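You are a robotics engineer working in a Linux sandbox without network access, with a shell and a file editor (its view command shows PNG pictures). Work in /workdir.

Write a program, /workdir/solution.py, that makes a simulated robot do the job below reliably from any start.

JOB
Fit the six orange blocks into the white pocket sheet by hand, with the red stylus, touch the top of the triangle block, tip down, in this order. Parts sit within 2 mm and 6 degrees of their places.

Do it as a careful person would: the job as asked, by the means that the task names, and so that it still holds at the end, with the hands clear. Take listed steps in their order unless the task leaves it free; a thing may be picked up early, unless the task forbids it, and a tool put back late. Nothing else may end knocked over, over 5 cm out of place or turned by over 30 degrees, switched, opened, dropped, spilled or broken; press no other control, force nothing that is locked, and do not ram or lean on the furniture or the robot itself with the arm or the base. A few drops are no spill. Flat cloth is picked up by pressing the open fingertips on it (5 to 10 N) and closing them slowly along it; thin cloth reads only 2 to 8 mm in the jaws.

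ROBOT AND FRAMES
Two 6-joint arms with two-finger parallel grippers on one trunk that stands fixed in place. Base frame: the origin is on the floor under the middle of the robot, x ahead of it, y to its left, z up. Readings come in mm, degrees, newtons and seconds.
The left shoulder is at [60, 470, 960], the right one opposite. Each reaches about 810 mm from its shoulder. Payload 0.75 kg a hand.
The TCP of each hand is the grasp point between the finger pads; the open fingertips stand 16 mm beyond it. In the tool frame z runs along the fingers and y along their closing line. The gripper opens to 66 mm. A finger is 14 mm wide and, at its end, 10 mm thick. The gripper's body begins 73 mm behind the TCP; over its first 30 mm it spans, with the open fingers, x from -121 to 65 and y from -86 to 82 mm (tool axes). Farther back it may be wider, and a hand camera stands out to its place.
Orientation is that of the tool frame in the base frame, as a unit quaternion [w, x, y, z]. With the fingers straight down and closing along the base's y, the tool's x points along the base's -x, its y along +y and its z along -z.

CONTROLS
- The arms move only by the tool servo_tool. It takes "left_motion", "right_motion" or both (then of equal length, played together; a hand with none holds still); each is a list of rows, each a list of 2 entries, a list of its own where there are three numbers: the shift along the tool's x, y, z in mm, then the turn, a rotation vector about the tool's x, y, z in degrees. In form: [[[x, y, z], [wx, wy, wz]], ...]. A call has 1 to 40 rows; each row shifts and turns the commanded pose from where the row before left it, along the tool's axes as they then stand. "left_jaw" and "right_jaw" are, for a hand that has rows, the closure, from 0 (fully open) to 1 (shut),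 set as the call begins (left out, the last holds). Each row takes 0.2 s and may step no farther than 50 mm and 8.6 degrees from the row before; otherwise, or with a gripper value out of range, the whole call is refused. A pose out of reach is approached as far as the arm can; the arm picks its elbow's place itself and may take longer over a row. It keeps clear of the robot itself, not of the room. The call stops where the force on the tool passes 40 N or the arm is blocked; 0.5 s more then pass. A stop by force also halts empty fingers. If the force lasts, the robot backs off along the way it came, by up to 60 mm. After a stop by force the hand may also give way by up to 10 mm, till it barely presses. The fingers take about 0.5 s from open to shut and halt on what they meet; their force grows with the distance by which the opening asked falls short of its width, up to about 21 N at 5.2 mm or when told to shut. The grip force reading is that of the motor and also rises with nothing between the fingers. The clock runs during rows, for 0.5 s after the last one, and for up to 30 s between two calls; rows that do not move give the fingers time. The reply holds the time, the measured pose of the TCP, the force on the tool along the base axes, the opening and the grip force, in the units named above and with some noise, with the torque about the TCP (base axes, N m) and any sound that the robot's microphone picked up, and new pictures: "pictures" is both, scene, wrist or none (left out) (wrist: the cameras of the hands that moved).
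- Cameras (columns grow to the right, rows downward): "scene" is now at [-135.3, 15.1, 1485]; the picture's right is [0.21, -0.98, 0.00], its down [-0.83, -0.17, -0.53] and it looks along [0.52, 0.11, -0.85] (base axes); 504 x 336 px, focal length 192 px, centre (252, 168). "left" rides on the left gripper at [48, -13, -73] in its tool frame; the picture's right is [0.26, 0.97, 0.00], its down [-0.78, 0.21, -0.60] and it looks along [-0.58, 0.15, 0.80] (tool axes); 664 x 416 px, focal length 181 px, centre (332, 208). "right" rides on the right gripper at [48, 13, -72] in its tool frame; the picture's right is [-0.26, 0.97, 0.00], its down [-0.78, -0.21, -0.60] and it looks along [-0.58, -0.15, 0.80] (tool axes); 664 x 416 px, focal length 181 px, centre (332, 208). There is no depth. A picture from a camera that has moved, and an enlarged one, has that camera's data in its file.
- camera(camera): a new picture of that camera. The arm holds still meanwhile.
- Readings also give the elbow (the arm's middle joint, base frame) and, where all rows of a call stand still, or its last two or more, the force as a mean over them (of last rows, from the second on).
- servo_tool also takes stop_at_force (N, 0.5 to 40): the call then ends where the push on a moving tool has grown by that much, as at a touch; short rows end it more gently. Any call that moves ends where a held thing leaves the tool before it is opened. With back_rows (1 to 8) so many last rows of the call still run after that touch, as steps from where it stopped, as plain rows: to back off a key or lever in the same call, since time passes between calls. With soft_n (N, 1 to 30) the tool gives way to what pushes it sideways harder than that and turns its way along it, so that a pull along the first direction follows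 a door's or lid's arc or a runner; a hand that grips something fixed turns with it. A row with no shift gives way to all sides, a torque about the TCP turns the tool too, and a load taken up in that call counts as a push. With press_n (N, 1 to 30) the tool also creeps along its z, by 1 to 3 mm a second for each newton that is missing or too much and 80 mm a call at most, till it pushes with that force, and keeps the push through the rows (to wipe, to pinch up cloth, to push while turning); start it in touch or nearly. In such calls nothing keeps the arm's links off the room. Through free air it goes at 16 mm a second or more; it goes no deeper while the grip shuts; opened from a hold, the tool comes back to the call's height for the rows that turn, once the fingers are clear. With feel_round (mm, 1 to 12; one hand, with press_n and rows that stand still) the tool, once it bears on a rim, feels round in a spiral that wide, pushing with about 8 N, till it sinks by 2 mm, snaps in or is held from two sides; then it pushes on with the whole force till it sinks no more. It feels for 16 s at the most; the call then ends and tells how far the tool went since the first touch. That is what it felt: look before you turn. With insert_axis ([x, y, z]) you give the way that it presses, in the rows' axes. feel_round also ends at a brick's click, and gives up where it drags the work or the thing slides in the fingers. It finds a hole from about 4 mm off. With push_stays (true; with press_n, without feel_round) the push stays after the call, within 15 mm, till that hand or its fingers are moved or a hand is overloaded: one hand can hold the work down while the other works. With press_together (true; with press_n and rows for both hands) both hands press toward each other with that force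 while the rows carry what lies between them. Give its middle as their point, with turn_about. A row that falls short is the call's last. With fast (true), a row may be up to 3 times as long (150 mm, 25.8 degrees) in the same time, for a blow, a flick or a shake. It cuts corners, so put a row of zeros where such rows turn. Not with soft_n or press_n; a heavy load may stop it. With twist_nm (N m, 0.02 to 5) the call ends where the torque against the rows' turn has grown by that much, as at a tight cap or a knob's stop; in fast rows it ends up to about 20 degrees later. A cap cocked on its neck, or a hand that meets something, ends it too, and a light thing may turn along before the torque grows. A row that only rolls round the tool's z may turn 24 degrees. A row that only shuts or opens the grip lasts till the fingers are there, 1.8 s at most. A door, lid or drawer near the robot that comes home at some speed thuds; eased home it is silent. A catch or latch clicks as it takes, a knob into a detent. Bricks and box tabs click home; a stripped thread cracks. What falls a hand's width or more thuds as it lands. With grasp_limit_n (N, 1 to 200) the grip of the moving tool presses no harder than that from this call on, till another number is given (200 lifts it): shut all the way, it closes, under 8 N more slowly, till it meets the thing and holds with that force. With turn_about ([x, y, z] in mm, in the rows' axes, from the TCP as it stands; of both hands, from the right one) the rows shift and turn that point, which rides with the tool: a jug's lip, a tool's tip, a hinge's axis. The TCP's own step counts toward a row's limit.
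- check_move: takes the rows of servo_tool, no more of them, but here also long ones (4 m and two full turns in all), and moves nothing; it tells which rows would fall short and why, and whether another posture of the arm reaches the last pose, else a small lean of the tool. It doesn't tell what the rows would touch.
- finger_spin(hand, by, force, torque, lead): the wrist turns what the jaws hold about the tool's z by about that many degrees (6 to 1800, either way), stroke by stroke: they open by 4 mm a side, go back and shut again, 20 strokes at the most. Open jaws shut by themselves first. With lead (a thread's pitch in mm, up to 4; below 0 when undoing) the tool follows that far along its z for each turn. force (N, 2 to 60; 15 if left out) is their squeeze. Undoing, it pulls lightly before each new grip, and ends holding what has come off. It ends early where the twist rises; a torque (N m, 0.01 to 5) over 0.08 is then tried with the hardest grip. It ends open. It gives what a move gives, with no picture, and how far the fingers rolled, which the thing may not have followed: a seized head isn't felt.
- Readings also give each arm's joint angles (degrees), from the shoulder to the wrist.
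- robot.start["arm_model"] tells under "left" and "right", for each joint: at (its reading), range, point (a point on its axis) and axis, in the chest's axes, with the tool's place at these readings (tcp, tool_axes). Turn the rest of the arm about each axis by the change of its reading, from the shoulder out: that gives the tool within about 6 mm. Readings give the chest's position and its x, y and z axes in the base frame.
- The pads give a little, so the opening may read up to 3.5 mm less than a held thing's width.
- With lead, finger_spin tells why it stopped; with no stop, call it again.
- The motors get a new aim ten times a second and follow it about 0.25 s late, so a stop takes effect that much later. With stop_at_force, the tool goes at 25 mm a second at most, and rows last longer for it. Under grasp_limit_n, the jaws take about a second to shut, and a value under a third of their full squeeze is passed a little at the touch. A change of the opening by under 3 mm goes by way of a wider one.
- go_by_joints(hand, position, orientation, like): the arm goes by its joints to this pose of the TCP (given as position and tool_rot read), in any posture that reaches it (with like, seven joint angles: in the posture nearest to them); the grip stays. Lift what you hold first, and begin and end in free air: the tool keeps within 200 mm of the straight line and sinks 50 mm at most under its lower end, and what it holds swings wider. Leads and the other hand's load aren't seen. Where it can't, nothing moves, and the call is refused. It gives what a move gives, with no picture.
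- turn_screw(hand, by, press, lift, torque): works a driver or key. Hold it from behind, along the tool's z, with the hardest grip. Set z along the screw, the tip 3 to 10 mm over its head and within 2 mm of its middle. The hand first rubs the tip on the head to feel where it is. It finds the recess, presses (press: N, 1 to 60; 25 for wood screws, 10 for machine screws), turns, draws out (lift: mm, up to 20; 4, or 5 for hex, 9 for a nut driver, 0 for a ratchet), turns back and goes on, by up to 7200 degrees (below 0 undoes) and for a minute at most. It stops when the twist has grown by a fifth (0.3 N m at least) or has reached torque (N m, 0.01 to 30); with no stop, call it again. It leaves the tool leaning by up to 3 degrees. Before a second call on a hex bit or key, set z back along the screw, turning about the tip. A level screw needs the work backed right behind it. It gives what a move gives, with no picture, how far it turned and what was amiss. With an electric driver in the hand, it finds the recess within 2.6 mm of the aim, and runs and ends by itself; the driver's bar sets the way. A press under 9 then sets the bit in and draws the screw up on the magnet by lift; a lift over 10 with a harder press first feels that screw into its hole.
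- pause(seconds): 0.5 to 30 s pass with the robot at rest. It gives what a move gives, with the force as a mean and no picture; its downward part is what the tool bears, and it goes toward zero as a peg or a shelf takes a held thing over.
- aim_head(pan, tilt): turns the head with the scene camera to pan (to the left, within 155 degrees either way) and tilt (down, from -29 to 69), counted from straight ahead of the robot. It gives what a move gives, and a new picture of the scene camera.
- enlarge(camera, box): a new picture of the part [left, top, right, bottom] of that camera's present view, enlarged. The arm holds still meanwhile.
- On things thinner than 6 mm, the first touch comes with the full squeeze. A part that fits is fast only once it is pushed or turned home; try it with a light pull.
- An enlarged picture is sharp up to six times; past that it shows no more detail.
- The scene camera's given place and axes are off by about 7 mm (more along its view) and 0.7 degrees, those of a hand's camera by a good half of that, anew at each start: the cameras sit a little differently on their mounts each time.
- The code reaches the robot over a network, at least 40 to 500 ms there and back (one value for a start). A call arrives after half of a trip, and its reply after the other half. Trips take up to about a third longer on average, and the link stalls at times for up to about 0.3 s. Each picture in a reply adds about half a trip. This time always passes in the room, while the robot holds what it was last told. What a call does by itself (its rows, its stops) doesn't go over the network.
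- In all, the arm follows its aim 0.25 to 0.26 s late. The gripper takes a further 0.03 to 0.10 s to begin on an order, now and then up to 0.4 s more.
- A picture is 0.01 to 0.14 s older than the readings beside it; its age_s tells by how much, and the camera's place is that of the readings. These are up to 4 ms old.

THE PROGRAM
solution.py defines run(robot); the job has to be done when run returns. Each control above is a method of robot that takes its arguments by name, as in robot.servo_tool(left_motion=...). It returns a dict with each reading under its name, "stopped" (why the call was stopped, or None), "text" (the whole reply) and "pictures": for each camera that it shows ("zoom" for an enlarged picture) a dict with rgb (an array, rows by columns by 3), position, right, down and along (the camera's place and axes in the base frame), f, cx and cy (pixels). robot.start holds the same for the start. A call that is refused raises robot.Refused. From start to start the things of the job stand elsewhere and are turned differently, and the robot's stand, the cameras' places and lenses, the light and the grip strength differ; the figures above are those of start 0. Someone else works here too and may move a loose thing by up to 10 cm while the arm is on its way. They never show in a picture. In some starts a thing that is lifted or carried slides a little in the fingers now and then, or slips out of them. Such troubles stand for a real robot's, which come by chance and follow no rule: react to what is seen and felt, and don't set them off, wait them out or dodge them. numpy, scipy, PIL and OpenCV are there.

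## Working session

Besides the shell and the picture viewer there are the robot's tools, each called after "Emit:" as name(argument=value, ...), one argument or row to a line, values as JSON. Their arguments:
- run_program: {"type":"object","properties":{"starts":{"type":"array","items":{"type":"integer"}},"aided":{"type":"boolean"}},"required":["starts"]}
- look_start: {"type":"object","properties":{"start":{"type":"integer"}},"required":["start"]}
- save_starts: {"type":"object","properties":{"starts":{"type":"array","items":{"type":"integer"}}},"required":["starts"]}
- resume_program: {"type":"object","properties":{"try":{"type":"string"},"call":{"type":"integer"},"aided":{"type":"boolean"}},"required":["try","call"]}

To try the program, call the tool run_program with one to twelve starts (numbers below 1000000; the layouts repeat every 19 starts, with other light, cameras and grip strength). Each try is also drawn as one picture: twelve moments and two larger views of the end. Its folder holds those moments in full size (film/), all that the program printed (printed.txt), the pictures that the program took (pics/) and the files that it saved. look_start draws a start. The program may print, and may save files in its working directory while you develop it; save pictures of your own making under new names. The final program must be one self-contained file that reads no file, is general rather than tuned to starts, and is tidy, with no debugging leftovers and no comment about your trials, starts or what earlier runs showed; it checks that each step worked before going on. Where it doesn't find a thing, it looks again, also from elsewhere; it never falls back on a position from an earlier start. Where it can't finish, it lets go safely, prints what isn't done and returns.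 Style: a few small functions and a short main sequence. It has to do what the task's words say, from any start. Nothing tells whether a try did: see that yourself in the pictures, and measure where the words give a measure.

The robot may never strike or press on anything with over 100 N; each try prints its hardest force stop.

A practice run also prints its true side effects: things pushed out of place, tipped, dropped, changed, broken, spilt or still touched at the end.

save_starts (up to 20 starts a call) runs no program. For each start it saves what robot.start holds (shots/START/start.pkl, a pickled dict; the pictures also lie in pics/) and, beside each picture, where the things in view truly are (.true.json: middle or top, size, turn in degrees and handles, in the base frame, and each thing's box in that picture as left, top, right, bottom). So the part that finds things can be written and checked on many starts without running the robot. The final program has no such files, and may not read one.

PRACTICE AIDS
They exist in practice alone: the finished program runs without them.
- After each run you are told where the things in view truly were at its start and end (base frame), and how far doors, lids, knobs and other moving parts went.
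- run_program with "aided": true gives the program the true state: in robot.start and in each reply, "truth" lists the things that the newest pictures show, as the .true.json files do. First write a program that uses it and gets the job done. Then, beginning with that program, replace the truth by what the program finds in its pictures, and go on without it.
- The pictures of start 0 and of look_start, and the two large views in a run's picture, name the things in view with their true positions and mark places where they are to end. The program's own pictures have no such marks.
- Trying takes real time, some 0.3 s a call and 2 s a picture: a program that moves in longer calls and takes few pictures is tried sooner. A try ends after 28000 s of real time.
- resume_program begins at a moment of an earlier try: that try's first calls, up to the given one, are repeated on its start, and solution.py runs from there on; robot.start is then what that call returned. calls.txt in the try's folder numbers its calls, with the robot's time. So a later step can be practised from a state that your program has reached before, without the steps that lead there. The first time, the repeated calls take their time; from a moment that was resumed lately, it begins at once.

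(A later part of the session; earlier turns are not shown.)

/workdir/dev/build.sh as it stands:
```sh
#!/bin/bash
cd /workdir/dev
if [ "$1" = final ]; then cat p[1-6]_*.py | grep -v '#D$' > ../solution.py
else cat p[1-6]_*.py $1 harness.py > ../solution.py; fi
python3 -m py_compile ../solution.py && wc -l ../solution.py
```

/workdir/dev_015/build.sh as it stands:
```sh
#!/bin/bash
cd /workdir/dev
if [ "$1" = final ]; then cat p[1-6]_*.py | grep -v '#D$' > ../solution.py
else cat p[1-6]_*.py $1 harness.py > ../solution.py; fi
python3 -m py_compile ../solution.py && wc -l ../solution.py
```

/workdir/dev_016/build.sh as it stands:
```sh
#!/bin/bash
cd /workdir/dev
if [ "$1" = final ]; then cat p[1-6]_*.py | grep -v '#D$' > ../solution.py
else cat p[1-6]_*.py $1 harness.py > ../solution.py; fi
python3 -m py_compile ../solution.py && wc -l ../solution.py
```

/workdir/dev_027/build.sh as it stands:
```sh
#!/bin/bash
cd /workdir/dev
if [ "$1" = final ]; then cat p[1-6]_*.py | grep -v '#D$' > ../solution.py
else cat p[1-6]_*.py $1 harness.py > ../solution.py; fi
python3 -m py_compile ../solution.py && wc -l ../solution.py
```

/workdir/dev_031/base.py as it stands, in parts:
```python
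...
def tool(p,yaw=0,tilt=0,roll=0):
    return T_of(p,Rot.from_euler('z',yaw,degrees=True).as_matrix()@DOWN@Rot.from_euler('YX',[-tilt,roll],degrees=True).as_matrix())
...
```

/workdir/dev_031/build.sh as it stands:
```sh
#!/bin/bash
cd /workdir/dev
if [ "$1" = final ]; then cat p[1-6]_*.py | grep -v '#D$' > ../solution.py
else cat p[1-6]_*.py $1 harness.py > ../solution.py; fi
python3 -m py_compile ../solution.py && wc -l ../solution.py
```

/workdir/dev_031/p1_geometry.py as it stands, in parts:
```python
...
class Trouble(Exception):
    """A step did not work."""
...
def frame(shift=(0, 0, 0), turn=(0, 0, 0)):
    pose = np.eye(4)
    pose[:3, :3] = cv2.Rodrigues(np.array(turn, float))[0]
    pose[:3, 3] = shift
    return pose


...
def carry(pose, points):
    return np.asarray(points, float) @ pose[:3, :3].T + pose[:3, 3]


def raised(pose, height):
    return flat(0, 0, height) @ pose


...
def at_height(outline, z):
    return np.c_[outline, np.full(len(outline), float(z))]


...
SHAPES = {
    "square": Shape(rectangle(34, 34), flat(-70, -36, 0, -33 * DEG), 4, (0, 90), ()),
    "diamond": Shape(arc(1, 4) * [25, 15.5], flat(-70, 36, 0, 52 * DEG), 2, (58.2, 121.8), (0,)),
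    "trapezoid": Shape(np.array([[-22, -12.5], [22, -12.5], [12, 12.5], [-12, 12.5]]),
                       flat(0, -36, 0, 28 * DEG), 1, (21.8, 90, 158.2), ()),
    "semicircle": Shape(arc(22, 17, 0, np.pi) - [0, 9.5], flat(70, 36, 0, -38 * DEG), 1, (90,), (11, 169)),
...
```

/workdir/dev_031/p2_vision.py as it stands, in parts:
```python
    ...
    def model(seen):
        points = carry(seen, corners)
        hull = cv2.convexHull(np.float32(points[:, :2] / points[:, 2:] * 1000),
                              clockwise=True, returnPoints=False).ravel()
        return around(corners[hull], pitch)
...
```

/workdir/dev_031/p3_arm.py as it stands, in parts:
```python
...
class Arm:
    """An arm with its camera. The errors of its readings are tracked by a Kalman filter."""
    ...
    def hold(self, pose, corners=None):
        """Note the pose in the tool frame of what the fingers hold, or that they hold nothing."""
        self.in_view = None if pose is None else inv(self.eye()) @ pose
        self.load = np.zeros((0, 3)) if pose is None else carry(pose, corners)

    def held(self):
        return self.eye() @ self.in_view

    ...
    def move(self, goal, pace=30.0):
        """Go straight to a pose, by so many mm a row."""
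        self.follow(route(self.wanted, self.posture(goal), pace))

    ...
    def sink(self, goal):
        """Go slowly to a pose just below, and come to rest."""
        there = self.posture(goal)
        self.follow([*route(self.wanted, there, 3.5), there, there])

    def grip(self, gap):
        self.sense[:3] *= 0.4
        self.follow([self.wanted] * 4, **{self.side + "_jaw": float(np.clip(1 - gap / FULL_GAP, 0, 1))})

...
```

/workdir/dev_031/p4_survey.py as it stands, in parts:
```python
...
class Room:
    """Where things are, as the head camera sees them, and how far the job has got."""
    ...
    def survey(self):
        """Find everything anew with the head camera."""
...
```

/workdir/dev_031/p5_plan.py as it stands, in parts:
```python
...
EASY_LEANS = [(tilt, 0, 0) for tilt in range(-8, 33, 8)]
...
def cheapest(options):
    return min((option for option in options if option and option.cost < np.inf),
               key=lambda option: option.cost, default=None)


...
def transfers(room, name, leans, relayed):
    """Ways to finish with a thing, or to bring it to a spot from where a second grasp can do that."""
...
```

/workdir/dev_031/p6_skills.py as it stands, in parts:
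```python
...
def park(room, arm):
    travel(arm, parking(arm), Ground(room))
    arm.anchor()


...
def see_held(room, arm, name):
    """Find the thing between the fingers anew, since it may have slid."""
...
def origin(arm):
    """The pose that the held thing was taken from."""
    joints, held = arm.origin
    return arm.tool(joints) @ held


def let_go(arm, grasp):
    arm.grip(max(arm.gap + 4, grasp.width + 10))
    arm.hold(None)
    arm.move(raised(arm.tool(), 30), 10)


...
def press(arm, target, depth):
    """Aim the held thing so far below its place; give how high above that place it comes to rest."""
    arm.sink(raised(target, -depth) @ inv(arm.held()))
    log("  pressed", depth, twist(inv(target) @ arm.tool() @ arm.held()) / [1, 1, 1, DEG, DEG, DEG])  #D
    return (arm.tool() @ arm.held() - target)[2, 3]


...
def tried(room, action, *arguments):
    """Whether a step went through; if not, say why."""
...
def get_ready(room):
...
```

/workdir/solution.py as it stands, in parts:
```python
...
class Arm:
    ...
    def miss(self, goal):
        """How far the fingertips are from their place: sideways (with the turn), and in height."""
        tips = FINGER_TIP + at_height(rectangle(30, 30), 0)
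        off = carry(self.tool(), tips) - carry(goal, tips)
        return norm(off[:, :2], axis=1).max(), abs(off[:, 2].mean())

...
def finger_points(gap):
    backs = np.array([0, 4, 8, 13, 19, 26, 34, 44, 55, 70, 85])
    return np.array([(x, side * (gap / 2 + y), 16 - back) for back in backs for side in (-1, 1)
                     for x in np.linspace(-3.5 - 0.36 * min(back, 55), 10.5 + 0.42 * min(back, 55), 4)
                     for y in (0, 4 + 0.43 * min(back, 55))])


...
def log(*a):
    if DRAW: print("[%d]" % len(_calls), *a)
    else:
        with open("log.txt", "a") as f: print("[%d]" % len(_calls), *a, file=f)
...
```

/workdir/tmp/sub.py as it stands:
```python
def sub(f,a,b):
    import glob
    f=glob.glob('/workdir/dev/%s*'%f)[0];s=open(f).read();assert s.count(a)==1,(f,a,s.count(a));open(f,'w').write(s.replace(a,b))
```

```bash
cd /workdir; cat > dev/t_pad.py <<'EOF'


def close_on(arm, grasp, pose, corners):
    goal = pose @ grasp.pose
    arm.sink(goal)
    before = inv(arm.tool()) @ pose
    arm.grip(0)
    tips = carry(before, at_height(SHAPES["triangle"].outline, 9))
    tip = tips[np.argsort(tips[:, 0])[1]]
    print(arm.side, "corner at x %.1f y %.0f z %.1f -> gap %.1f" % (tip[0], tip[1], tip[2], arm.gap), end=" ")
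    if not -6 < arm.gap - grasp.width < 3:
        raise Trouble("lost")
    arm.hold(inv(arm.tool()) @ pose, corners)
    arm.origin = arm.joints, arm.held()


def run(robot):
    room = Room(robot, [Arm(robot, side) for side in ("left", "right")])
    get_ready(room)
    for offset in (0, -4, 2, -6, 3.5, -8, 5, -10, 6.5, -5, 4, -7, 3, -9):
        room.survey()
        if "triangle" not in room.loose:
            print("no triangle"); return
        options = [*transfers(room, "triangle", [(0, 0, 0)], False), *transfers(room, "triangle", [(0, 0, 0)], True)]
        if not options:
            print("no grasp"); return
        transfer = cheapest(options)
        grasp = transfer.grasp._replace(pose=transfer.grasp.pose @ frame((-offset, 0, 0)))
        arm = grasp.arm
        if tried(room, take_block, room, transfer._replace(grasp=grasp)):
            try:
                arm.move(raised(arm.tool(), 15), 5)
                see_held(room, arm, "triangle")
                tips = carry(arm.held(), at_height(SHAPES["triangle"].outline, 9))
                print("lifted: corners x", np.sort(tips[:, 0]), "gap", arm.gap)
                press(arm, origin(arm), 1)
            except Trouble as t:
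                print("lift:", t)
        let_go(arm, grasp)
        park(room, arm)
EOF
dev/build.sh t_pad.py
```

```text
1520 ../solution.py
```

Emit:
run_program(
  starts=[42,45,41],
)

```text
start 42: the program ran to its end; ended at 376 s after 263 calls; force stops 0; side effects: block triangle on the floor; picture: runs/032_start42/film.png
truly, at the start (base frame, mm): square block middle [428.0, -189.0, 759.0], turned 106.0 degrees; triangle block middle [333.0, -313.0, 759.0], turned -33.0 degrees; semicircle block middle [228.0, -117.0, 759.0], turned -88.0 degrees; pentagon block middle [371.0, -103.0, 763.0], turned 97.0 degrees; diamond block middle [295.0, -145.0, 763.0], turned -6.0 degrees; trapezoid block middle [365.0, -209.0, 763.0], turned -104.0 degrees; red stylus middle [466.0, -119.0, 808.0], turned -92.0 degrees; pocket sheet middle [355.0, 95.0, 756.0], turned -90.0 degrees; teach key middle [586.0, -403.0, 776.0], slid to -0.0 (shut 0.0, open 3.0); capture key middle [586.0, -369.0, 776.0], slid to -0.0 (shut 0.0, open 3.0); calibrate key middle [586.0, -437.0, 776.0], slid to -0.0 (shut 0.0, open 3.0); carrying handle middle [519.0, 65.0, 789.0], turned to -0.0 degrees (shut 0.0, open 90.0); stop button rim middle [589.0, -196.0, 854.0], turned to -0.0 degrees (shut 0.0, open 50.0); save key middle [586.0, -471.0, 776.0], slid to -0.0 (shut 0.0, open 3.0); left latch lever middle [521.0, 225.0, 822.0], turned to -0.0 degrees (shut 0.0, open 110.0); vision keypad middle [600.0, -420.0, 762.0], turned -90.0 degrees
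truly, at the end (base frame, mm): square block middle [428.0, -189.0, 759.0], turned 106.0 degrees; triangle block middle [-2.0, -413.0, 9.0], turned 72.0 degrees; semicircle block middle [228.0, -117.0, 759.0], turned -88.0 degrees; pentagon block middle [371.0, -103.0, 763.0], turned 97.0 degrees; diamond block middle [295.0, -145.0, 763.0], turned -6.0 degrees; trapezoid block middle [365.0, -209.0, 763.0], turned -104.0 degrees; red stylus middle [466.0, -119.0, 808.0], turned -92.0 degrees; save key middle [586.0, -471.0, 776.0], slid to -0.0 (shut 0.0, open 3.0); calibrate key middle [586.0, -437.0, 776.0], slid to -0.0 (shut 0.0, open 3.0); left latch lever middle [521.0, 225.0, 822.0], turned to -0.0 degrees (shut 0.0, open 110.0); left latch loop middle [521.0, 225.0, 809.0], turned to 0.0 degrees (shut 0.0, open 170.0); touch pointer middle [535.0, -625.0, 755.0], turned -90.0 degrees; vision keypad middle [600.0, -420.0, 762.0], turned -90.0 degrees; memory stick middle [594.0, -523.0, 754.0], turned -82.0 degrees; keypad cord middle [582.0, -300.0, 760.0]; stop button rim middle [589.0, -196.0, 854.0], turned to -0.0 degrees (shut 0.0, open 50.0)
truly, parts that move: teach key slides from 0 (shut) to 3 (open) mm: -0 at the start, -0 to -0 on the way, -0 at the end; capture key slides from 0 (shut) to 3 (open) mm: -0 at the start, -0 to -0 on the way, -0 at the end; calibrate key slides from 0 (shut) to 3 (open) mm: -0 at the start, -0 to -0 on the way, -0 at the end; carrying handle turns from 0 (shut) to 90 (open) degrees: -0 at the start, -0 to -0 on the way, -0 at the end; stop button rim turns from 0 (shut) to 50 (open) degrees: -0 at the start, -0 to -0 on the way, -0 at the end; save key slides from 0 (shut) to 3 (open) mm: -0 at the start, -0 to -0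 on the way, -0 at the end; left latch lever turns from 0 (shut) to 110 (open) degrees: -0 at the start, -0 to -0 on the way, -0 at the end; power switch turns from -12 (shut) to 12 (open) degrees: 12 at the start, 12 to 12 on the way, 12 at the end
right corner at x 3.2 y -18 z 16.6 -> gap 34.1 lifted: corners x [-17.5   2.7  23.2] gap 34.1
right corner at x 0.1 y -18 z 15.9 -> gap 34.2 lifted: corners x [-21.26  -0.88  19.44] gap 34.2
right corner at x 5.7 y -17 z 15.3 -> gap 34.0 lifted: corners x [-15.     5.42  25.7 ] gap 34.0
right corner at x -3.4 y -18 z 15.5 -> gap 34.2 lifted: corners x [-23.99  -3.66  16.71] gap 34.2
right corner at x 6.8 y -19 z 16.5 -> gap 34.1 lifted: corners x [-15.23   5.13  25.47] gap 34.1
right corner at x -4.4 y -18 z 15.4 -> gap 34.1 lifted: corners x [-25.1  -4.8  15.6] gap 34.1
right corner at x 8.9 y -18 z 16.3 -> gap 0.0 Trouble: lost
right corner at x -6.0 y 17 z 16.5 -> gap 33.9 lifted: corners x [-26.81  -6.62  13.89] gap 33.9
right corner at x 9.6 y 18 z 16.0 -> gap 0.1 Trouble: lost
right corner at x -2.2 y -18 z 15.1 -> gap 33.7 lifted: corners x [-22.93  -2.69  17.78] gap 33.7
right corner at x 6.8 y -19 z 16.0 -> gap 0.4 Trouble: lost
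no triangle
real time 361 s, calls 263, pictures 123

start 45: the program ran to its end; ended at 243 s after 135 calls; force stops 0; side effects: block triangle on the floor; picture: runs/032_start45/film.png
truly, at the start (base frame, mm): square block middle [415.0, -45.0, 763.0], turned -84.0 degrees; triangle block middle [273.0, -14.0, 759.0], turned 29.0 degrees; semicircle block middle [346.0, 19.0, 763.0], turned -78.0 degrees; pentagon block middle [417.0, 19.0, 763.0], turned -95.0 degrees; diamond block middle [345.0, -45.0, 763.0], turned -6.0 degrees; trapezoid block middle [403.0, -213.0, 759.0], turned -138.0 degrees; red stylus middle [524.0, -29.0, 808.0], turned -90.0 degrees; pocket sheet middle [405.0, 195.0, 756.0], turned -90.0 degrees; left latch lever middle [571.0, 325.0, 822.0], turned to -0.0 degrees (shut 0.0, open 110.0); carrying handle middle [569.0, 165.0, 789.0], turned to -0.0 degrees (shut 0.0, open 90.0); left latch loop middle [571.0, 325.0, 809.0], turned to 0.0 degrees (shut 0.0, open 170.0); block tray middle [380.0, -45.0, 754.0], turned -90.0 degrees; right latch lever middle [571.0, 5.0, 822.0], turned to -0.0 degrees (shut 0.0, open 110.0); power switch middle [573.0, -73.0, 805.0], turned to 12.0 degrees (shut -12.0, open 12.0); stylus stand middle [524.0, -29.0, 772.0], turned -90.0 degrees; stop button rim middle [639.0, -96.0, 854.0], turned to -0.0 degrees (shut 0.0, open 50.0)
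truly, at the end (base frame, mm): square block middle [415.0, -45.0, 763.0], turned -84.0 degrees; triangle block middle [656.0, 158.0, 9.0], turned 155.0 degrees; semicircle block middle [346.0, 19.0, 763.0], turned -78.0 degrees; pentagon block middle [417.0, 19.0, 763.0], turned -95.0 degrees; diamond block middle [345.0, -45.0, 763.0], turned -6.0 degrees; trapezoid block middle [403.0, -213.0, 759.0], turned -138.0 degrees; red stylus middle [524.0, -29.0, 808.0], turned -90.0 degrees; left latch lever middle [571.0, 325.0, 822.0], turned to -0.0 degrees (shut 0.0, open 110.0); left latch loop middle [571.0, 325.0, 809.0], turned to 0.0 degrees (shut 0.0, open 170.0); pocket sheet middle [405.0, 195.0, 756.0], turned -90.0 degrees; touch pointer middle [585.0, -525.0, 755.0], turned -90.0 degrees; memory stick middle [644.0, -423.0, 754.0], turned -82.0 degrees
truly, parts that move: left latch lever turns from 0 (shut) to 110 (open) degrees: -0 at the start, -0 to -0 on the way, -0 at the end; carrying handle turns from 0 (shut) to 90 (open) degrees: -0 at the start, -0 to -0 on the way, -0 at the end; left latch loop turns from 0 (shut) to 170 (open) degrees: 0 at the start, 0 to 0 on the way, 0 at the end; right latch lever turns from 0 (shut) to 110 (open) degrees: -0 at the start, -0 to -0 on the way, -0 at the end; power switch turns from -12 (shut) to 12 (open) degrees: 12 at the start, 12 to 12 on the way, 12 at the end; stop button rim turns from 0 (shut) to 50 (open) degrees: -0 at the start, -0 to -0 on the way, -0 at the end; emergency stop button slides from 0 (shut) to 4 (open) mm: -0 at the start, -0 to -0 on the way, -0 at the end; save key slides from 0 (shut) to 3 (open) mm: -0 at the start, -0 to -0 on the way, -0 at the end
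left corner at x 2.7 y -20 z 15.0 -> gap 33.9 lifted: corners x [-17.55   2.58  23.15] gap 33.9
left corner at x -1.0 y -20 z 15.5 -> gap 33.9 lifted: corners x [-21.38  -1.15  19.32] gap 33.9
left corner at x 5.5 y -18 z 15.7 -> gap 33.9 lifted: corners x [-14.94   5.46  25.76] gap 33.9
left corner at x -1.6 y -18 z 16.6 -> gap 34.2 lifted: corners x [-22.19  -1.7   18.51] gap 34.2
left corner at x 8.5 y -17 z 17.9 -> gap 0.2 Trouble: lost
no triangle
real time 203 s, calls 135, pictures 61

start 41: the program crashed; ended at 47 s after 32 calls; force stops 0; side effects: none; picture: runs/032_start41/film.png
truly, at the start (base frame, mm): square block middle [418.0, -111.0, 763.0], turned -85.0 degrees; triangle block middle [274.0, -245.0, 759.0], turned 153.0 degrees; semicircle block middle [343.0, -61.0, 763.0], turned -164.0 degrees; pentagon block middle [422.0, -47.0, 763.0], turned -96.0 degrees; diamond block middle [348.0, -110.0, 763.0], turned -7.0 degrees; trapezoid block middle [369.0, -229.0, 759.0], turned -41.0 degrees; red stylus middle [503.0, -24.0, 808.0], turned -84.0 degrees; block tray middle [383.0, -110.0, 754.0], turned -91.0 degrees; pocket sheet middle [405.0, 145.0, 756.0], turned -90.0 degrees; stylus stand middle [504.0, -24.0, 772.0], turned -84.0 degrees; right latch lever middle [571.0, -45.0, 822.0], turned to -0.0 degrees (shut 0.0, open 110.0); power switch middle [573.0, -123.0, 805.0], turned to 12.0 degrees (shut -12.0, open 12.0); right latch loop middle [571.0, -45.0, 809.0], turned to 0.0 degrees (shut 0.0, open 170.0); carrying handle middle [569.0, 115.0, 789.0], turned to -0.0 degrees (shut 0.0, open 90.0); stop button rim middle [639.0, -146.0, 854.0], turned to -0.0 degrees (shut 0.0, open 50.0); emergency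 stop button middle [639.0, -146.0, 854.0], slid to -0.0 (shut 0.0, open 4.0)
truly, at the end (base frame, mm): square block middle [418.0, -111.0, 763.0], turned -85.0 degrees; triangle block middle [274.0, -245.0, 759.0], turned 153.0 degrees; semicircle block middle [343.0, -61.0, 763.0], turned -164.0 degrees; pentagon block middle [422.0, -47.0, 763.0], turned -96.0 degrees; diamond block middle [348.0, -110.0, 763.0], turned -7.0 degrees; trapezoid block middle [369.0, -229.0, 759.0], turned -41.0 degrees; red stylus middle [503.0, -24.0, 808.0], turned -84.0 degrees; left latch lever middle [571.0, 275.0, 822.0], turned to -0.0 degrees (shut 0.0, open 110.0); left latch loop middle [571.0, 275.0, 809.0], turned to 0.0 degrees (shut 0.0, open 170.0); touch pointer middle [585.0, -575.0, 755.0], turned -90.0 degrees; save key middle [636.0, -421.0, 776.0], slid to -0.0 (shut 0.0, open 3.0); calibrate key middle [636.0, -387.0, 776.0], slid to -0.0 (shut 0.0, open 3.0); teach key middle [636.0, -353.0, 776.0], slid to -0.0 (shut 0.0, open 3.0); memory stick middle [644.0, -473.0, 754.0], turned -82.0 degrees; pocket sheet middle [405.0, 145.0, 756.0], turned -90.0 degrees; vision keypad middle [650.0, -370.0, 762.0], turned -90.0 degrees
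truly, parts that move: right latch lever turns from 0 (shut) to 110 (open) degrees: -0 at the start, -0 to -0 on the way, -0 at the end; power switch turns from -12 (shut) to 12 (open) degrees: 12 at the start, 12 to 12 on the way, 12 at the end; right latch loop turns from 0 (shut) to 170 (open) degrees: 0 at the start, 0 to 0 on the way, 0 at the end; carrying handle turns from 0 (shut) to 90 (open) degrees: -0 at the start, -0 to -0 on the way, -0 at the end; stop button rim turns from 0 (shut) to 50 (open) degrees: -0 at the start, -0 to -0 on the way, -0 at the end; emergency stop button slides from 0 (shut) to 4 (open) mm: -0 at the start, -0 to -0 on the way, -0 at the end; left latch lever turns from 0 (shut) to 110 (open) degrees: -0 at the start, -0 to -0 on the way, -0 at the end; left latch loop turns from 0 (shut) to 170 (open) degrees: 0 at the start, 0 to 0 on the way, 0 at the end
real time 50 s, calls 32, pictures 18
Traceback (most recent call last):
  File "solution.py", line 1517, in run
    try: _run(_Recorder(robot))
         ~~~~^^^^^^^^^^^^^^^^^^
  File "solution.py", line 1466, in run
    grasp = transfer.grasp._replace(pose=transfer.grasp.pose @ frame((-offset, 0, 0)))
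            ^^^^^^^^^^^^^^
AttributeError: 'NoneType' object has no attribute 'grasp'
```

```bash
cd /workdir
cat tmp/sub.py; cat tmp/t2.py; grep -n "FINGER_TIP" dev/p*.py; cat dev/mk_drop.sh; cat dev/t_drop.py; grep -h "gripped gap" runs/02[89]*/log.txt runs/031*/log.txt | sed 's/.*\[//;s/\]//' | python3 -c "
import sys,numpy as np
a=np.array([list(map(float,l.split())) for l in sys.stdin]);print(len(a),np.percentile(np.hypot(a[:,0],a[:,1]),[50,90,97,99,100]),np.percentile(a[:,2],[0,1,10,50,90,99,100]))"
```

```text
def sub(f,a,b):
    import glob
    f=glob.glob('/workdir/dev/%s*'%f)[0];s=open(f).read();assert s.count(a)==1,(f,a,s.count(a));open(f,'w').write(s.replace(a,b))
import pickle,time,json,sys
sys.path.insert(0,'/workdir');import solution as S;from solution import *
S.log=lambda *a:None
def anchor(self):self.wanted=self.aim=self.joints
Arm.anchor=anchor
def truth(s):
    T={}
    for c in ['scene','left','right']:
        for t in json.load(open(f'/workdir/shots/{s}/pics/000_{c}.true.json'))['things']:T[t['name']]=t
    return T
def mkroom(s):
    class Rb:
        start=pickle.load(open(f'/workdir/shots/{s}/start.pkl','rb'))
    T=truth(s);rb=Rb();arms=[Arm(rb,h) for h in('left','right')];room=Room(rb,arms)
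    room.case=room.sheet=flat(*T['pocket sheet']['centre'][:2],762,-np.pi/2)
    t=T.get('block tray',dict(centre=[307,-82],yaw=-88));room.tray=flat(*t['centre'][:2],750,t['yaw']*DEG)
    room.stylus=room.stand=flat(*T.get('red stylus',T.get('stylus stand'))['centre'][:2],758)
    room.loose={n:flat(*T[n+' block']['centre'][:2],T[n+' block']['foot_top_z'][0],T[n+' block']['yaw']*DEG) for n in SHAPES}
    return room
def play(room):
    out=[]
    for it in range(16):
        try:p=plan(room)
        except Trouble:out.append('STUCK '+' '.join(room.loose));break
        out.append('%s:%s%d%s(%.0f)'%(p.name[:3],p.grasp.arm.side[0],round(np.arccos(-p.grasp.pose[2,2])/DEG),'>' if p.relayed else '',p.cost))
        room.attempts.append(Attempt(p.name,p.grasp.arm,room.loose.get(p.name,room.stylus)@p.grasp.pose))
        if p.name=='stylus':
            if not p.relayed:break
            room.stylus=p.target
        elif p.relayed:room.loose[p.name]=p.target
        else:room.seated.add(p.name);del room.loose[p.name]
    return out
if __name__=='__main__':
  for s in map(int,sys.argv[1:]):
    room=mkroom(s);t0=time.time();mn=min(p[0,3] for p in room.loose.values())
    print(s,'sx %d min %d'%(room.sheet[0,3],mn),' '.join(play(room)),'%.0fs'%(time.time()-t0),flush=True)
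dev/p1_geometry.py:165:FINGER_TIP = np.array([3.5, 0.0, 16.0])
dev/p3_arm.py:161:        tips = FINGER_TIP + at_height(rectangle(30, 30), 0)
dev/p5_plan.py:113:            pose = turn @ tips @ pointing(tilt * DEG) @ frame(-FINGER_TIP)
dev/p5_plan.py:132:        pose = frame((0, 0, height)) @ pointing(tilt * DEG) @ frame([0, 0, depth] - FINGER_TIP)
dev/p6_skills.py:35:    view = arm.look(carry(arm.tool(), FINGER_TIP + at_height(rectangle(60, arm.gap + 50), -10)))
dev/p6_skills.py:38:    guesses = [inv(arm.eye()) @ frame(FINGER_TIP + [0, 0, z]) for z in range(-12, 13, 2)]
dev/p6_skills.py:40:    return arm.calibrate(view, model, lambda errors: inv(arm.eye(errors)) @ frame(FINGER_TIP), starts, 0.5)
#!/bin/bash
# mk_drop.sh SEED 'python list of drops' [file]
cd /workdir/dev; (echo; echo "SEED, DROPS = $1, $2"; cat ${3:-t_drop.py}) > t_tmp.py; ./build.sh t_tmp.py

# practice only: let the stylus fall now and then, to try the recovery
_touch, _put_back = touch, put_back
_rng = np.random.default_rng(SEED)
def _fall(room, arm):
    arm.grip(40); room.robot.pause(seconds=3)
    arm.hold(None)
    raise Trouble("let fall for practice")
def touch(room, arm, target):
    kind = DROPS.pop(0) if DROPS else None
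    if kind == "over":
        bring(room, arm, "stylus", target, 25)
        arm.settle(flat(*_rng.normal(size=2) * 3, _rng.uniform(8, 22)) @ target @ inv(arm.held()), 3)
        _fall(room, arm)
    if kind == "way":
        arm.move(arm.tool(between(arm.joints, arm.posture(raised(target, 50) @ inv(arm.held())), _rng.uniform(.25, .8))))
        _fall(room, arm)
    if kind == "tray":
        _, there = easiest(Ground(room, "stylus"), _grasp[0], turned(room.tray @ flat(*_rng.normal(size=2) * 10, 8), 60))
        a = _rng.uniform(0, 6.28)
        bring(room, arm, "stylus", there @ frame(turn=(.15 * np.cos(a), .15 * np.sin(a), 0)), 6)
        _fall(room, arm)
    _touch(room, arm, target)
def put_back(room, arm, pose):
    _put_back(room, arm, pose)
    if DROPS: room.touched = False
_use, _grasp = use_stylus, [None]
def use_stylus(room, grasp, target):
    _grasp[0] = grasp
    _use(room, grasp, target)
267 [1.26150704 2.10799429 2.59864609 3.79897165 4.1320697 ] [-4.32   -2.8422 -1.3    -0.08    1.384   3.4642  4.12  ]
```

```bash
cd /workdir/tmp; cat > e8.py <<'EOF'
from sub import sub
sub('p1','''FINGER_TIP = np.array([3.5, 0.0, 16.0])
''','''# In the tool frame: the middle of the fingertips as they are seen, and of the pads' ends, which grip.
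FINGER_TIP, PAD_END = np.array([3.5, 0.0, 16.0]), np.array([0.0, 0.0, 16.0])
''')
sub('p3','tips = FINGER_TIP + at_height','tips = PAD_END + at_height')
sub('p5','@ frame(-FINGER_TIP)','@ frame(-PAD_END)')
sub('p5','frame([0, 0, depth] - FINGER_TIP)','frame([0, 0, depth] - PAD_END)')
sub('p5','''def finger_points(gap):
    backs = np.array([0, 4, 8, 13, 19, 26, 34, 44, 55, 70, 85])
    return np.array([(x, side * (gap / 2 + y), 16 - back) for back in backs for side in (-1, 1)
                     for x in np.linspace(-3.5 - 0.36 * min(back, 55), 10.5 + 0.42 * min(back, 55), 4)
                     for y in (0, 4 + 0.43 * min(back, 55))])
''','''def finger_points(gap):
    """Points on the fingers, which are 14 by 10 mm at their ends and widen farther back."""
    layers = []
    for back in (0, 4, 8, 13, 19, 26, 34, 44, 55, 70, 85):
        taper = min(back, 55)
        xs = np.linspace(min(-7, -3.5 - 0.36 * taper), 7 + 0.48 * taper, 4)
        ys = gap / 2 + np.linspace(0, max(10, 4 + 0.43 * taper), 3)
        layers += itertools.product(xs, np.r_[ys, -ys], [16 - back])
    return np.array(layers)
''')
sub('p6','''    arm.grip(0)
    log("  gripped gap %.1f of %.1f" % (arm.gap, grasp.width), (arm.tool() - goal)[:3, 3])  #D
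    if not -6 < arm.gap - grasp.width < 3:
        raise Trouble("the fingers did not close as planned")
''','''    # Closing only a little past the width cannot flick away a corner that the pads miss.
    for gap in (grasp.width - 8.5, 0):
        arm.grip(gap)
        log("  gripped gap %.1f of %.1f" % (arm.gap, grasp.width), (arm.tool() - goal)[:3, 3])  #D
        if not -6 < arm.gap - grasp.width < 3:
            raise Trouble("the fingers did not close as planned")
''')
EOF
cd /workdir; dev/build.sh; cp solution.py tmp/old_solution.py; cd tmp; OMP_NUM_THREADS=1 python3 t2.py 0 1 2 3 4 5 6 7 8 9 > o1.txt & cd /workdir/tmp;  OMP_NUM_THREADS=1 python3 t2.py 10 11 12 13 14 15 16 17 18 > o2.txt; wait; cat o1.txt o2.txt; python3 e8.py; ../dev/build.sh;  OMP_NUM_THREADS=1 python3 t2.py 0 1 2 3 4 5 6 7 8 9 > o1.txt &  OMP_NUM_THREADS=1 python3 t2.py 10 11 12 13 14 15 16 17 18 > o2.txt; wait; cat o1.txt o2.txt
```

```text
1480 ../solution.py
0 sx 455 min 382 dia:l8(1) pen:l8(1) sem:l16(3) tri:l24(5) tra:r0>(5) tra:l0(1) squ:r8>(6) squ:l0(0) sty:l32(1) 14s
1 sx 455 min 322 dia:l0(0) sem:l0(1) pen:l16(2) tri:r0>(6) tri:l8(1) tra:r0>(6) tra:l8(1) squ:r8>(7) squ:l8(1) sty:l48(2) 17s
2 sx 455 min 324 pen:r8(1) sem:r24(5) tra:r24(5) tri:r8>(6) tri:l0(0) dia:r8>(6) dia:l0(0) squ:r16>(7) squ:l0(0) sty:r40(1) 16s
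3 sx 405 min 274 pen:r16(2) sem:r24(5) dia:l24(5) tri:r0>(5) tri:l8(1) squ:r0>(5) squ:l8(1) tra:r8>(6) tra:l8(1) sty:l36(1) 16s
4 sx 355 min 228 pen:r0(0) tra:r16(2) sem:r8(3) tri:r24(5) dia:r0>(5) dia:l0(0) squ:r8>(5) squ:l0(0) sty:r32(1) 11s
5 sx 455 min 364 sem:l0(1) pen:l16(2) dia:l16(4) tri:r0>(5) tri:l8(1) squ:r0>(5) squ:l8(1) tra:r32>(13) tra:l0(1) sty:l44(2) 16s
6 sx 455 min 338 sem:l8(2) pen:l16(4) tri:r0>(5) tri:l8(1) squ:r0>(5) squ:l8(1) dia:r0>(6) dia:l8(1) tra:r0>(6) tra:l8(2) sty:r52(4) 18s
7 sx 405 min 273 pen:l0(0) tri:l0(0) sem:l0(1) dia:l8(1) squ:l16(3) tra:r0>(5) tra:l0(0) sty:l32(1) 12s
8 sx 305 min 249 pen:l0(0) sem:l0(0) dia:l0(1) squ:l0(1) tri:r0>(5) tri:l0(0) tra:r0>(5) tra:l0(0) sty:l28(1) 14s
9 sx 455 min 340 pen:l16(3) sem:l8(3) tri:r0>(5) tri:l8(1) squ:r0>(6) squ:l8(1) dia:r8>(6) dia:l8(1) tra:r27>(22) tra:l0(1) sty:l44(1) 18s
10 sx 355 min 253 pen:l0(0) sem:l0(0) squ:l8(3) tri:r0>(5) tri:l0(0) dia:r0>(5) dia:l0(0) tra:r0>(5) tra:l0(0) sty:l36(1) 21s
11 sx 455 min 329 sem:l0(1) pen:l16(3) dia:l24(5) tri:r0>(5) tri:l8(1) squ:r0>(5) squ:l8(1) tra:r8>(6) tra:l8(2) sty:l48(2) 14s
12 sx 455 min 325 dia:l0(1) sem:l0(1) pen:l8(1) tri:l24(5) squ:r8>(5) squ:l0(0) tra:r0>(6) tra:l0(1) sty:l32(1) 11s
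13 sx 355 min 240 pen:r8(1) dia:l8(2) squ:l16(4) tra:r24(6) tri:r8>(5) tri:l0(0) sem:l0(13) sty:r36(1) 14s
14 sx 455 min 332 pen:r0(0) sem:r16(5) tri:r24(6) squ:r0>(5) squ:l0(0) tra:r8>(6) tra:l0(0) dia:r16>(7) dia:l0(0) sty:r28(1) 15s
15 sx 455 min 320 sem:l0(1) dia:l8(1) pen:l8(1) tri:r0>(5) tri:l0(1) tra:r8>(6) tra:l8(1) squ:r8>(7) squ:l0(0) sty:l40(1) 13s
16 sx 355 min 222 pen:l0(0) dia:l0(0) sem:l16(3) squ:l24(5) tri:r0>(5) tri:l0(0) tra:r8>(5) tra:l0(0) sty:l36(1) 13s
17 sx 505 min 380 tri:r0>(7) tri:l16(2) pen:l24(7) dia:r8>(8) dia:l16(3) squ:r8>(8) squ:l16(5) tra:r32>(13) tra:l0(0) sem:l24(17) sty:r48(11) 31s
18 sx 505 min 439 pen:r16(3) squ:r16>(7) squ:l0(0) dia:r16>(8) dia:l0(0) tra:r16>(8) tra:l0(1) sem:r32(9) tri:r16>(9) tri:l8(2) sty:r52(3) 19s
1487 ../solution.py
0 sx 455 min 382 pen:l8(1) dia:l8(1) sem:l16(3) tri:l24(5) tra:r0>(5) tra:l0(1) squ:r8>(9) squ:l0(0) sty:l32(1) 10s
1 sx 455 min 322 dia:l0(0) sem:l0(1) pen:l16(2) tri:r0>(5) tri:l8(1) tra:r8>(6) tra:l0(1) squ:r8>(6) squ:l8(1) sty:l48(2) 11s
2 sx 455 min 324 pen:r8(1) tra:r24(5) sem:r24(5) tri:r8>(6) tri:l0(0) dia:r8>(6) dia:l0(0) squ:r8>(6) squ:l0(1) sty:r40(1) 11s
3 sx 405 min 274 pen:r16(2) dia:l16(5) sem:r24(5) tri:r0>(5) tri:l8(1) squ:r0>(5) squ:l8(1) tra:r8>(6) tra:l8(1) sty:l36(1) 13s
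4 sx 355 min 228 pen:r0(0) tra:r8(2) tri:r24(5) dia:r0>(5) dia:l0(0) squ:r8>(5) squ:l0(0) sem:r8(14) sty:r32(1) 12s
5 sx 455 min 364 sem:l0(1) pen:l16(2) dia:l16(3) tri:r0>(5) tri:l0(1) squ:r0>(5) squ:l8(1) tra:r32>(13) tra:l0(0) sty:l44(2) 10s
6 sx 455 min 338 sem:l8(1) pen:l16(3) tri:r0>(5) tri:l8(1) squ:r0>(5) squ:l8(1) tra:r0>(6) tra:l8(2) dia:r8>(6) dia:l8(2) sty:r52(4) 14s
7 sx 405 min 273 pen:l0(0) tri:l0(0) sem:l0(1) dia:l8(1) squ:l16(3) tra:r0>(5) tra:l0(0) sty:l32(1) 9s
8 sx 305 min 249 pen:l0(0) sem:l0(0) dia:l0(1) squ:l0(1) tri:r0>(5) tri:l0(0) tra:r0>(5) tra:l0(0) sty:l28(1) 12s
9 sx 455 min 340 pen:l16(3) sem:l8(3) tri:r0>(5) tri:l8(1) squ:r0>(6) squ:l8(1) dia:r8>(8) dia:l8(1) tra:r27>(22) tra:l8(1) sty:l44(1) 17s
10 sx 355 min 253 pen:l0(0) sem:l0(0) squ:l16(3) tri:r0>(5) tri:l0(0) dia:r0>(5) dia:l0(0) tra:r0>(5) tra:l0(0) sty:l36(1) 15s
11 sx 455 min 329 sem:l0(1) pen:l16(3) dia:l24(5) tri:r0>(5) tri:l8(1) squ:r0>(6) squ:l8(1) tra:r8>(6) tra:l8(2) sty:l44(2) 13s
12 sx 455 min 325 dia:l0(1) pen:l8(1) sem:l0(1) tri:l24(5) squ:r8>(5) squ:l0(0) tra:r8>(6) tra:l0(0) sty:l32(1) 11s
13 sx 355 min 240 pen:r8(1) dia:l8(1) squ:l16(3) tra:r24(5) tri:r8>(5) tri:l0(0) sem:l0(13) sty:r36(1) 11s
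14 sx 455 min 332 pen:r0(0) tri:r24(5) squ:r0>(5) squ:l0(0) tra:r16>(7) tra:l0(0) sem:r16(7) dia:r16>(11) dia:l0(0) sty:r28(1) 14s
15 sx 455 min 320 sem:l0(1) dia:l8(1) pen:l8(1) tri:r0>(5) tri:l0(1) tra:r8>(6) tra:l0(1) squ:r8>(7) squ:l0(0) sty:l40(1) 10s
16 sx 355 min 222 pen:l0(0) dia:l0(0) sem:l16(3) squ:l16(5) tra:r0>(5) tra:l0(0) tri:r8>(5) tri:l0(0) sty:l36(1) 12s
17 sx 505 min 380 pen:l24(6) tri:r0>(7) tri:l16(2) squ:r8>(8) squ:l16(5) dia:r0>(7) dia:l16(2) tra:r32>(13) tra:l0(0) sem:l24(17) sty:l60(10) 24s
18 sx 505 min 439 pen:r16(3) dia:r16>(7) dia:l0(0) tra:r16>(8) tra:l0(1) squ:r16>(8) squ:l0(0) sem:r32(9) tri:r16>(9) tri:l8(2) sty:r48(3) 16s
```

```bash
cd /workdir; cat > dev/t_pad.py <<'EOF'


_close_on = close_on
def close_on(arm, grasp, pose, corners):
    try: _close_on(arm, grasp, pose, corners)
    finally:
        tips = carry(inv(arm.tool()) @ pose, at_height(SHAPES["triangle"].outline, 9))
        print(arm.side, "corner at x %.1f -> gap %.1f" % (np.sort(tips[:, 0])[1], arm.gap))


def run(robot):
    room = Room(robot, [Arm(robot, side) for side in ("left", "right")])
    get_ready(room)
    for offset in (-6, -7.5, 6, -9, 7.5, 9, -8, 8):
        room.survey()
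        if "triangle" not in room.loose:
            print("no triangle"); return
        print("   at", room.loose["triangle"][:2, 3], end=" ")
        transfer = cheapest([*transfers(room, "triangle", EASY_LEANS, True)])
        grasp = transfer.grasp._replace(pose=transfer.grasp.pose @ frame((-offset, 0, 0)))
        tried(room, take_block, room, transfer._replace(grasp=grasp))
        let_go(grasp.arm, grasp)
        park(room, grasp.arm)
EOF
dev/build.sh t_pad.py
```

```text
1510 ../solution.py
```

Emit:
run_program(
  starts=[43,44],
)

```text
start 43: the program ran to its end; ended at 287 s after 175 calls; force stops 0; side effects: none; picture: runs/033_start43/film.png
truly, at the start (base frame, mm): square block middle [446.0, -95.0, 763.0], turned -88.0 degrees; triangle block middle [515.0, -235.0, 759.0], turned 89.0 degrees; semicircle block middle [364.0, -11.0, 763.0], turned -73.0 degrees; pentagon block middle [452.0, -32.0, 763.0], turned -99.0 degrees; diamond block middle [376.0, -91.0, 763.0], turned -10.0 degrees; trapezoid block middle [562.0, -141.0, 759.0], turned 172.0 degrees; red stylus middle [575.0, -42.0, 808.0], turned -89.0 degrees; pocket sheet middle [455.0, 145.0, 756.0], turned -90.0 degrees; block tray middle [411.0, -93.0, 754.0], turned -94.0 degrees; carrying handle middle [619.0, 115.0, 789.0], turned to -0.0 degrees (shut 0.0, open 90.0); stylus stand middle [575.0, -42.0, 772.0], turned -89.0 degrees; left latch lever middle [621.0, 275.0, 822.0], turned to -0.0 degrees (shut 0.0, open 110.0); left latch loop middle [621.0, 275.0, 809.0], turned to 0.0 degrees (shut 0.0, open 170.0)
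truly, at the end (base frame, mm): square block middle [446.0, -95.0, 763.0], turned -88.0 degrees; triangle block middle [411.0, -275.0, 759.0], turned 130.0 degrees; semicircle block middle [364.0, -11.0, 763.0], turned -73.0 degrees; pentagon block middle [452.0, -32.0, 763.0], turned -99.0 degrees; diamond block middle [376.0, -91.0, 763.0], turned -10.0 degrees; trapezoid block middle [562.0, -141.0, 759.0], turned 172.0 degrees; red stylus middle [575.0, -42.0, 808.0], turned -89.0 degrees; left latch lever middle [621.0, 275.0, 822.0], turned to -0.0 degrees (shut 0.0, open 110.0); left latch loop middle [621.0, 275.0, 809.0], turned to 0.0 degrees (shut 0.0, open 170.0); touch pointer middle [635.0, -575.0, 755.0], turned -90.0 degrees; pocket sheet middle [455.0, 145.0, 756.0], turned -90.0 degrees; save key middle [686.0, -421.0, 776.0], slid to -0.0 (shut 0.0, open 3.0); calibrate key middle [686.0, -387.0, 776.0], slid to -0.0 (shut 0.0, open 3.0)
truly, parts that move: carrying handle turns from 0 (shut) to 90 (open) degrees: -0 at the start, -0 to -0 on the way, -0 at the end; left latch lever turns from 0 (shut) to 110 (open) degrees: -0 at the start, -0 to -0 on the way, -0 at the end; left latch loop turns from 0 (shut) to 170 (open) degrees: 0 at the start, 0 to 0 on the way, 0 at the end; right latch lever turns from 0 (shut) to 110 (open) degrees: -0 at the start, -0 to -0 on the way, -0 at the end; right latch loop turns from 0 (shut) to 170 (open) degrees: 0 at the start, 0 to 0 on the way, 0 at the end; power switch turns from -12 (shut) to 12 (open) degrees: 12 at the start, 12 to 12 on the way, 12 at the end; stop button rim turns from 0 (shut) to 50 (open) degrees: -0 at the start, -0 to -0 on the way, -0 at the end; calibrate key slides from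 0 (shut) to 3 (open) mm: -0 at the start, -0 to -0 on the way, -0 at the end
   at [ 506.45 -235.86] right corner at x -4.7 -> gap 33.6
   at [ 507.5  -235.35] right corner at x -5.8 -> gap 33.8
   at [ 505.85 -235.55] right corner at x 8.3 -> gap 34.3
   at [ 505.65 -235.88] Trouble: the triangle block is not where it was seen
   at [ 408.41 -246.75] right corner at x 8.2 -> gap 33.9
   at [ 406.47 -247.03] right corner at x 10.3 -> gap 26.8
Trouble: the fingers did not close as planned
   at [ 397.88 -270.2 ] right corner at x -5.1 -> gap 33.8
   at [ 398.34 -269.23] right corner at x 11.3 -> gap 26.7
Trouble: the fingers did not close as planned
real time 223 s, calls 175, pictures 77

start 44: the program ran to its end; ended at 334 s after 171 calls; force stops 0; side effects: none; picture: runs/033_start44/film.png
truly, at the start (base frame, mm): square block middle [451.0, -95.0, 763.0], turned -108.0 degrees; triangle block middle [405.0, -157.0, 763.0], turned -99.0 degrees; semicircle block middle [403.0, -28.0, 763.0], turned -79.0 degrees; pentagon block middle [473.0, -29.0, 763.0], turned -96.0 degrees; diamond block middle [338.0, -69.0, 759.0], turned -129.0 degrees; trapezoid block middle [528.0, -239.0, 759.0], turned -143.0 degrees; red stylus middle [579.0, -82.0, 808.0], turned -88.0 degrees; block tray middle [435.0, -93.0, 754.0], turned -91.0 degrees; pocket sheet middle [455.0, 145.0, 756.0], turned -90.0 degrees; power switch middle [623.0, -123.0, 805.0], turned to 12.0 degrees (shut -12.0, open 12.0); right latch lever middle [621.0, -45.0, 822.0], turned to -0.0 degrees (shut 0.0, open 110.0); stylus stand middle [579.0, -82.0, 772.0], turned -88.0 degrees; carrying handle middle [619.0, 115.0, 789.0], turned to -0.0 degrees (shut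 0.0, open 90.0); right latch loop middle [621.0, -45.0, 809.0], turned to 0.0 degrees (shut 0.0, open 170.0); stop button rim middle [689.0, -146.0, 854.0], turned to -0.0 degrees (shut 0.0, open 50.0); emergency stop button middle [689.0, -146.0, 854.0], slid to -0.0 (shut 0.0, open 4.0)
truly, at the end (base frame, mm): square block middle [451.0, -95.0, 763.0], turned -108.0 degrees; triangle block middle [416.0, -125.0, 763.0], turned -45.0 degrees; semicircle block middle [403.0, -28.0, 763.0], turned -79.0 degrees; pentagon block middle [473.0, -29.0, 763.0], turned -96.0 degrees; diamond block middle [338.0, -69.0, 759.0], turned -129.0 degrees; trapezoid block middle [528.0, -239.0, 759.0], turned -143.0 degrees; red stylus middle [579.0, -82.0, 808.0], turned -88.0 degrees; left latch lever middle [621.0, 275.0, 822.0], turned to -0.0 degrees (shut 0.0, open 110.0); touch pointer middle [635.0, -575.0, 755.0], turned -90.0 degrees
truly, parts that move: power switch turns from -12 (shut) to 12 (open) degrees: 12 at the start, 12 to 12 on the way, 12 at the end; right latch lever turns from 0 (shut) to 110 (open) degrees: -0 at the start, -0 to -0 on the way, -0 at the end; carrying handle turns from 0 (shut) to 90 (open) degrees: -0 at the start, -0 to -0 on the way, -0 at the end; right latch loop turns from 0 (shut) to 170 (open) degrees: 0 at the start, 0 to 0 on the way, 0 at the end; stop button rim turns from 0 (shut) to 50 (open) degrees: -0 at the start, -0 to -0 on the way, -0 at the end; emergency stop button slides from 0 (shut) to 4 (open) mm: -0 at the start, -0 to -0 on the way, -0 at the end; left latch lever turns from 0 (shut) to 110 (open) degrees: -0 at the start, -0 to -0 on the way, -0 at the end; left latch loop turns from 0 (shut) to 170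 (open) degrees: 0 at the start, 0 to 0 on the way, 0 at the end
   at [ 397.01 -161.91] right corner at x -3.3 -> gap 33.8
   at [ 398.66 -161.34] right corner at x -5.7 -> gap 26.7
Trouble: the fingers did not close as planned
   at [ 412.87 -128.07] right corner at x 5.0 -> gap 34.2
   at [ 413.95 -127.62] right corner at x -10.2 -> gap 27.5
Trouble: the fingers did not close as planned
   at [ 417.43 -130.41] right corner at x 6.5 -> gap 27.2
Trouble: the fingers did not close as planned
   at [ 418.2  -139.91] right corner at x 10.4 -> gap 34.4
   at [ 417.5 -139.5] right corner at x -7.6 -> gap 27.1
Trouble: the fingers did not close as planned
   at [ 408.2  -134.59] right corner at x 9.8 -> gap 34.1
real time 238 s, calls 171, pictures 73
```

```bash
cd /workdir/tmp; cat > e9.py <<'EOF'
from sub import sub
sub('p6','''    # Closing only a little past the width cannot flick away a corner that the pads miss.
    for gap in (grasp.width - 8.5, 0):
        arm.grip(gap)
        log("  gripped gap %.1f of %.1f" % (arm.gap, grasp.width), (arm.tool() - goal)[:3, 3])  #D
        if not -6 < arm.gap - grasp.width < 3:
            raise Trouble("the fingers did not close as planned")
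''','''    arm.grip(0)
    log("  gripped gap %.1f of %.1f" % (arm.gap, grasp.width), (arm.tool() - goal)[:3, 3])  #D
    if not -6 < arm.gap - grasp.width < 3:
        raise Trouble("the fingers did not close as planned")
''')
EOF
python3 e9.py; cd ..; dev/build.sh; diff dev_031 dev -r -x __pycache__ -x 't_*'; rm -f runs/00*/calls.pkl runs/01[0-6]*/calls.pkl runs/03[23]*/calls.pkl
```

```text
1485 ../solution.py
diff -r -x __pycache__ -x 't_*' dev_031/p1_geometry.py dev/p1_geometry.py
165c165,166
< FINGER_TIP = np.array([3.5, 0.0, 16.0])
---
> # In the tool frame: the middle of the fingertips as they are seen, and of the pads' ends, which grip.
> FINGER_TIP, PAD_END = np.array([3.5, 0.0, 16.0]), np.array([0.0, 0.0, 16.0])
diff -r -x __pycache__ -x 't_*' dev_031/p3_arm.py dev/p3_arm.py
161c161
<         tips = FINGER_TIP + at_height(rectangle(30, 30), 0)
---
>         tips = PAD_END + at_height(rectangle(30, 30), 0)
diff -r -x __pycache__ -x 't_*' dev_031/p5_plan.py dev/p5_plan.py
32,35c32,39
<     backs = np.array([0, 4, 8, 13, 19, 26, 34, 44, 55, 70, 85])
<     return np.array([(x, side * (gap / 2 + y), 16 - back) for back in backs for side in (-1, 1)
<                      for x in np.linspace(-3.5 - 0.36 * min(back, 55), 10.5 + 0.42 * min(back, 55), 4)
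<                      for y in (0, 4 + 0.43 * min(back, 55))])
---
>     """Points on the fingers, which are 14 by 10 mm at their ends and widen farther back."""
>     layers = []
>     for back in (0, 4, 8, 13, 19, 26, 34, 44, 55, 70, 85):
>         taper = min(back, 55)
>         xs = np.linspace(min(-7, -3.5 - 0.36 * taper), 7 + 0.48 * taper, 4)
>         ys = gap / 2 + np.linspace(0, max(10, 4 + 0.43 * taper), 3)
>         layers += itertools.product(xs, np.r_[ys, -ys], [16 - back])
>     return np.array(layers)
113c117
<             pose = turn @ tips @ pointing(tilt * DEG) @ frame(-FINGER_TIP)
---
>             pose = turn @ tips @ pointing(tilt * DEG) @ frame(-PAD_END)
132c136
<         pose = frame((0, 0, height)) @ pointing(tilt * DEG) @ frame([0, 0, depth] - FINGER_TIP)
---
>         pose = frame((0, 0, height)) @ pointing(tilt * DEG) @ frame([0, 0, depth] - PAD_END)
```

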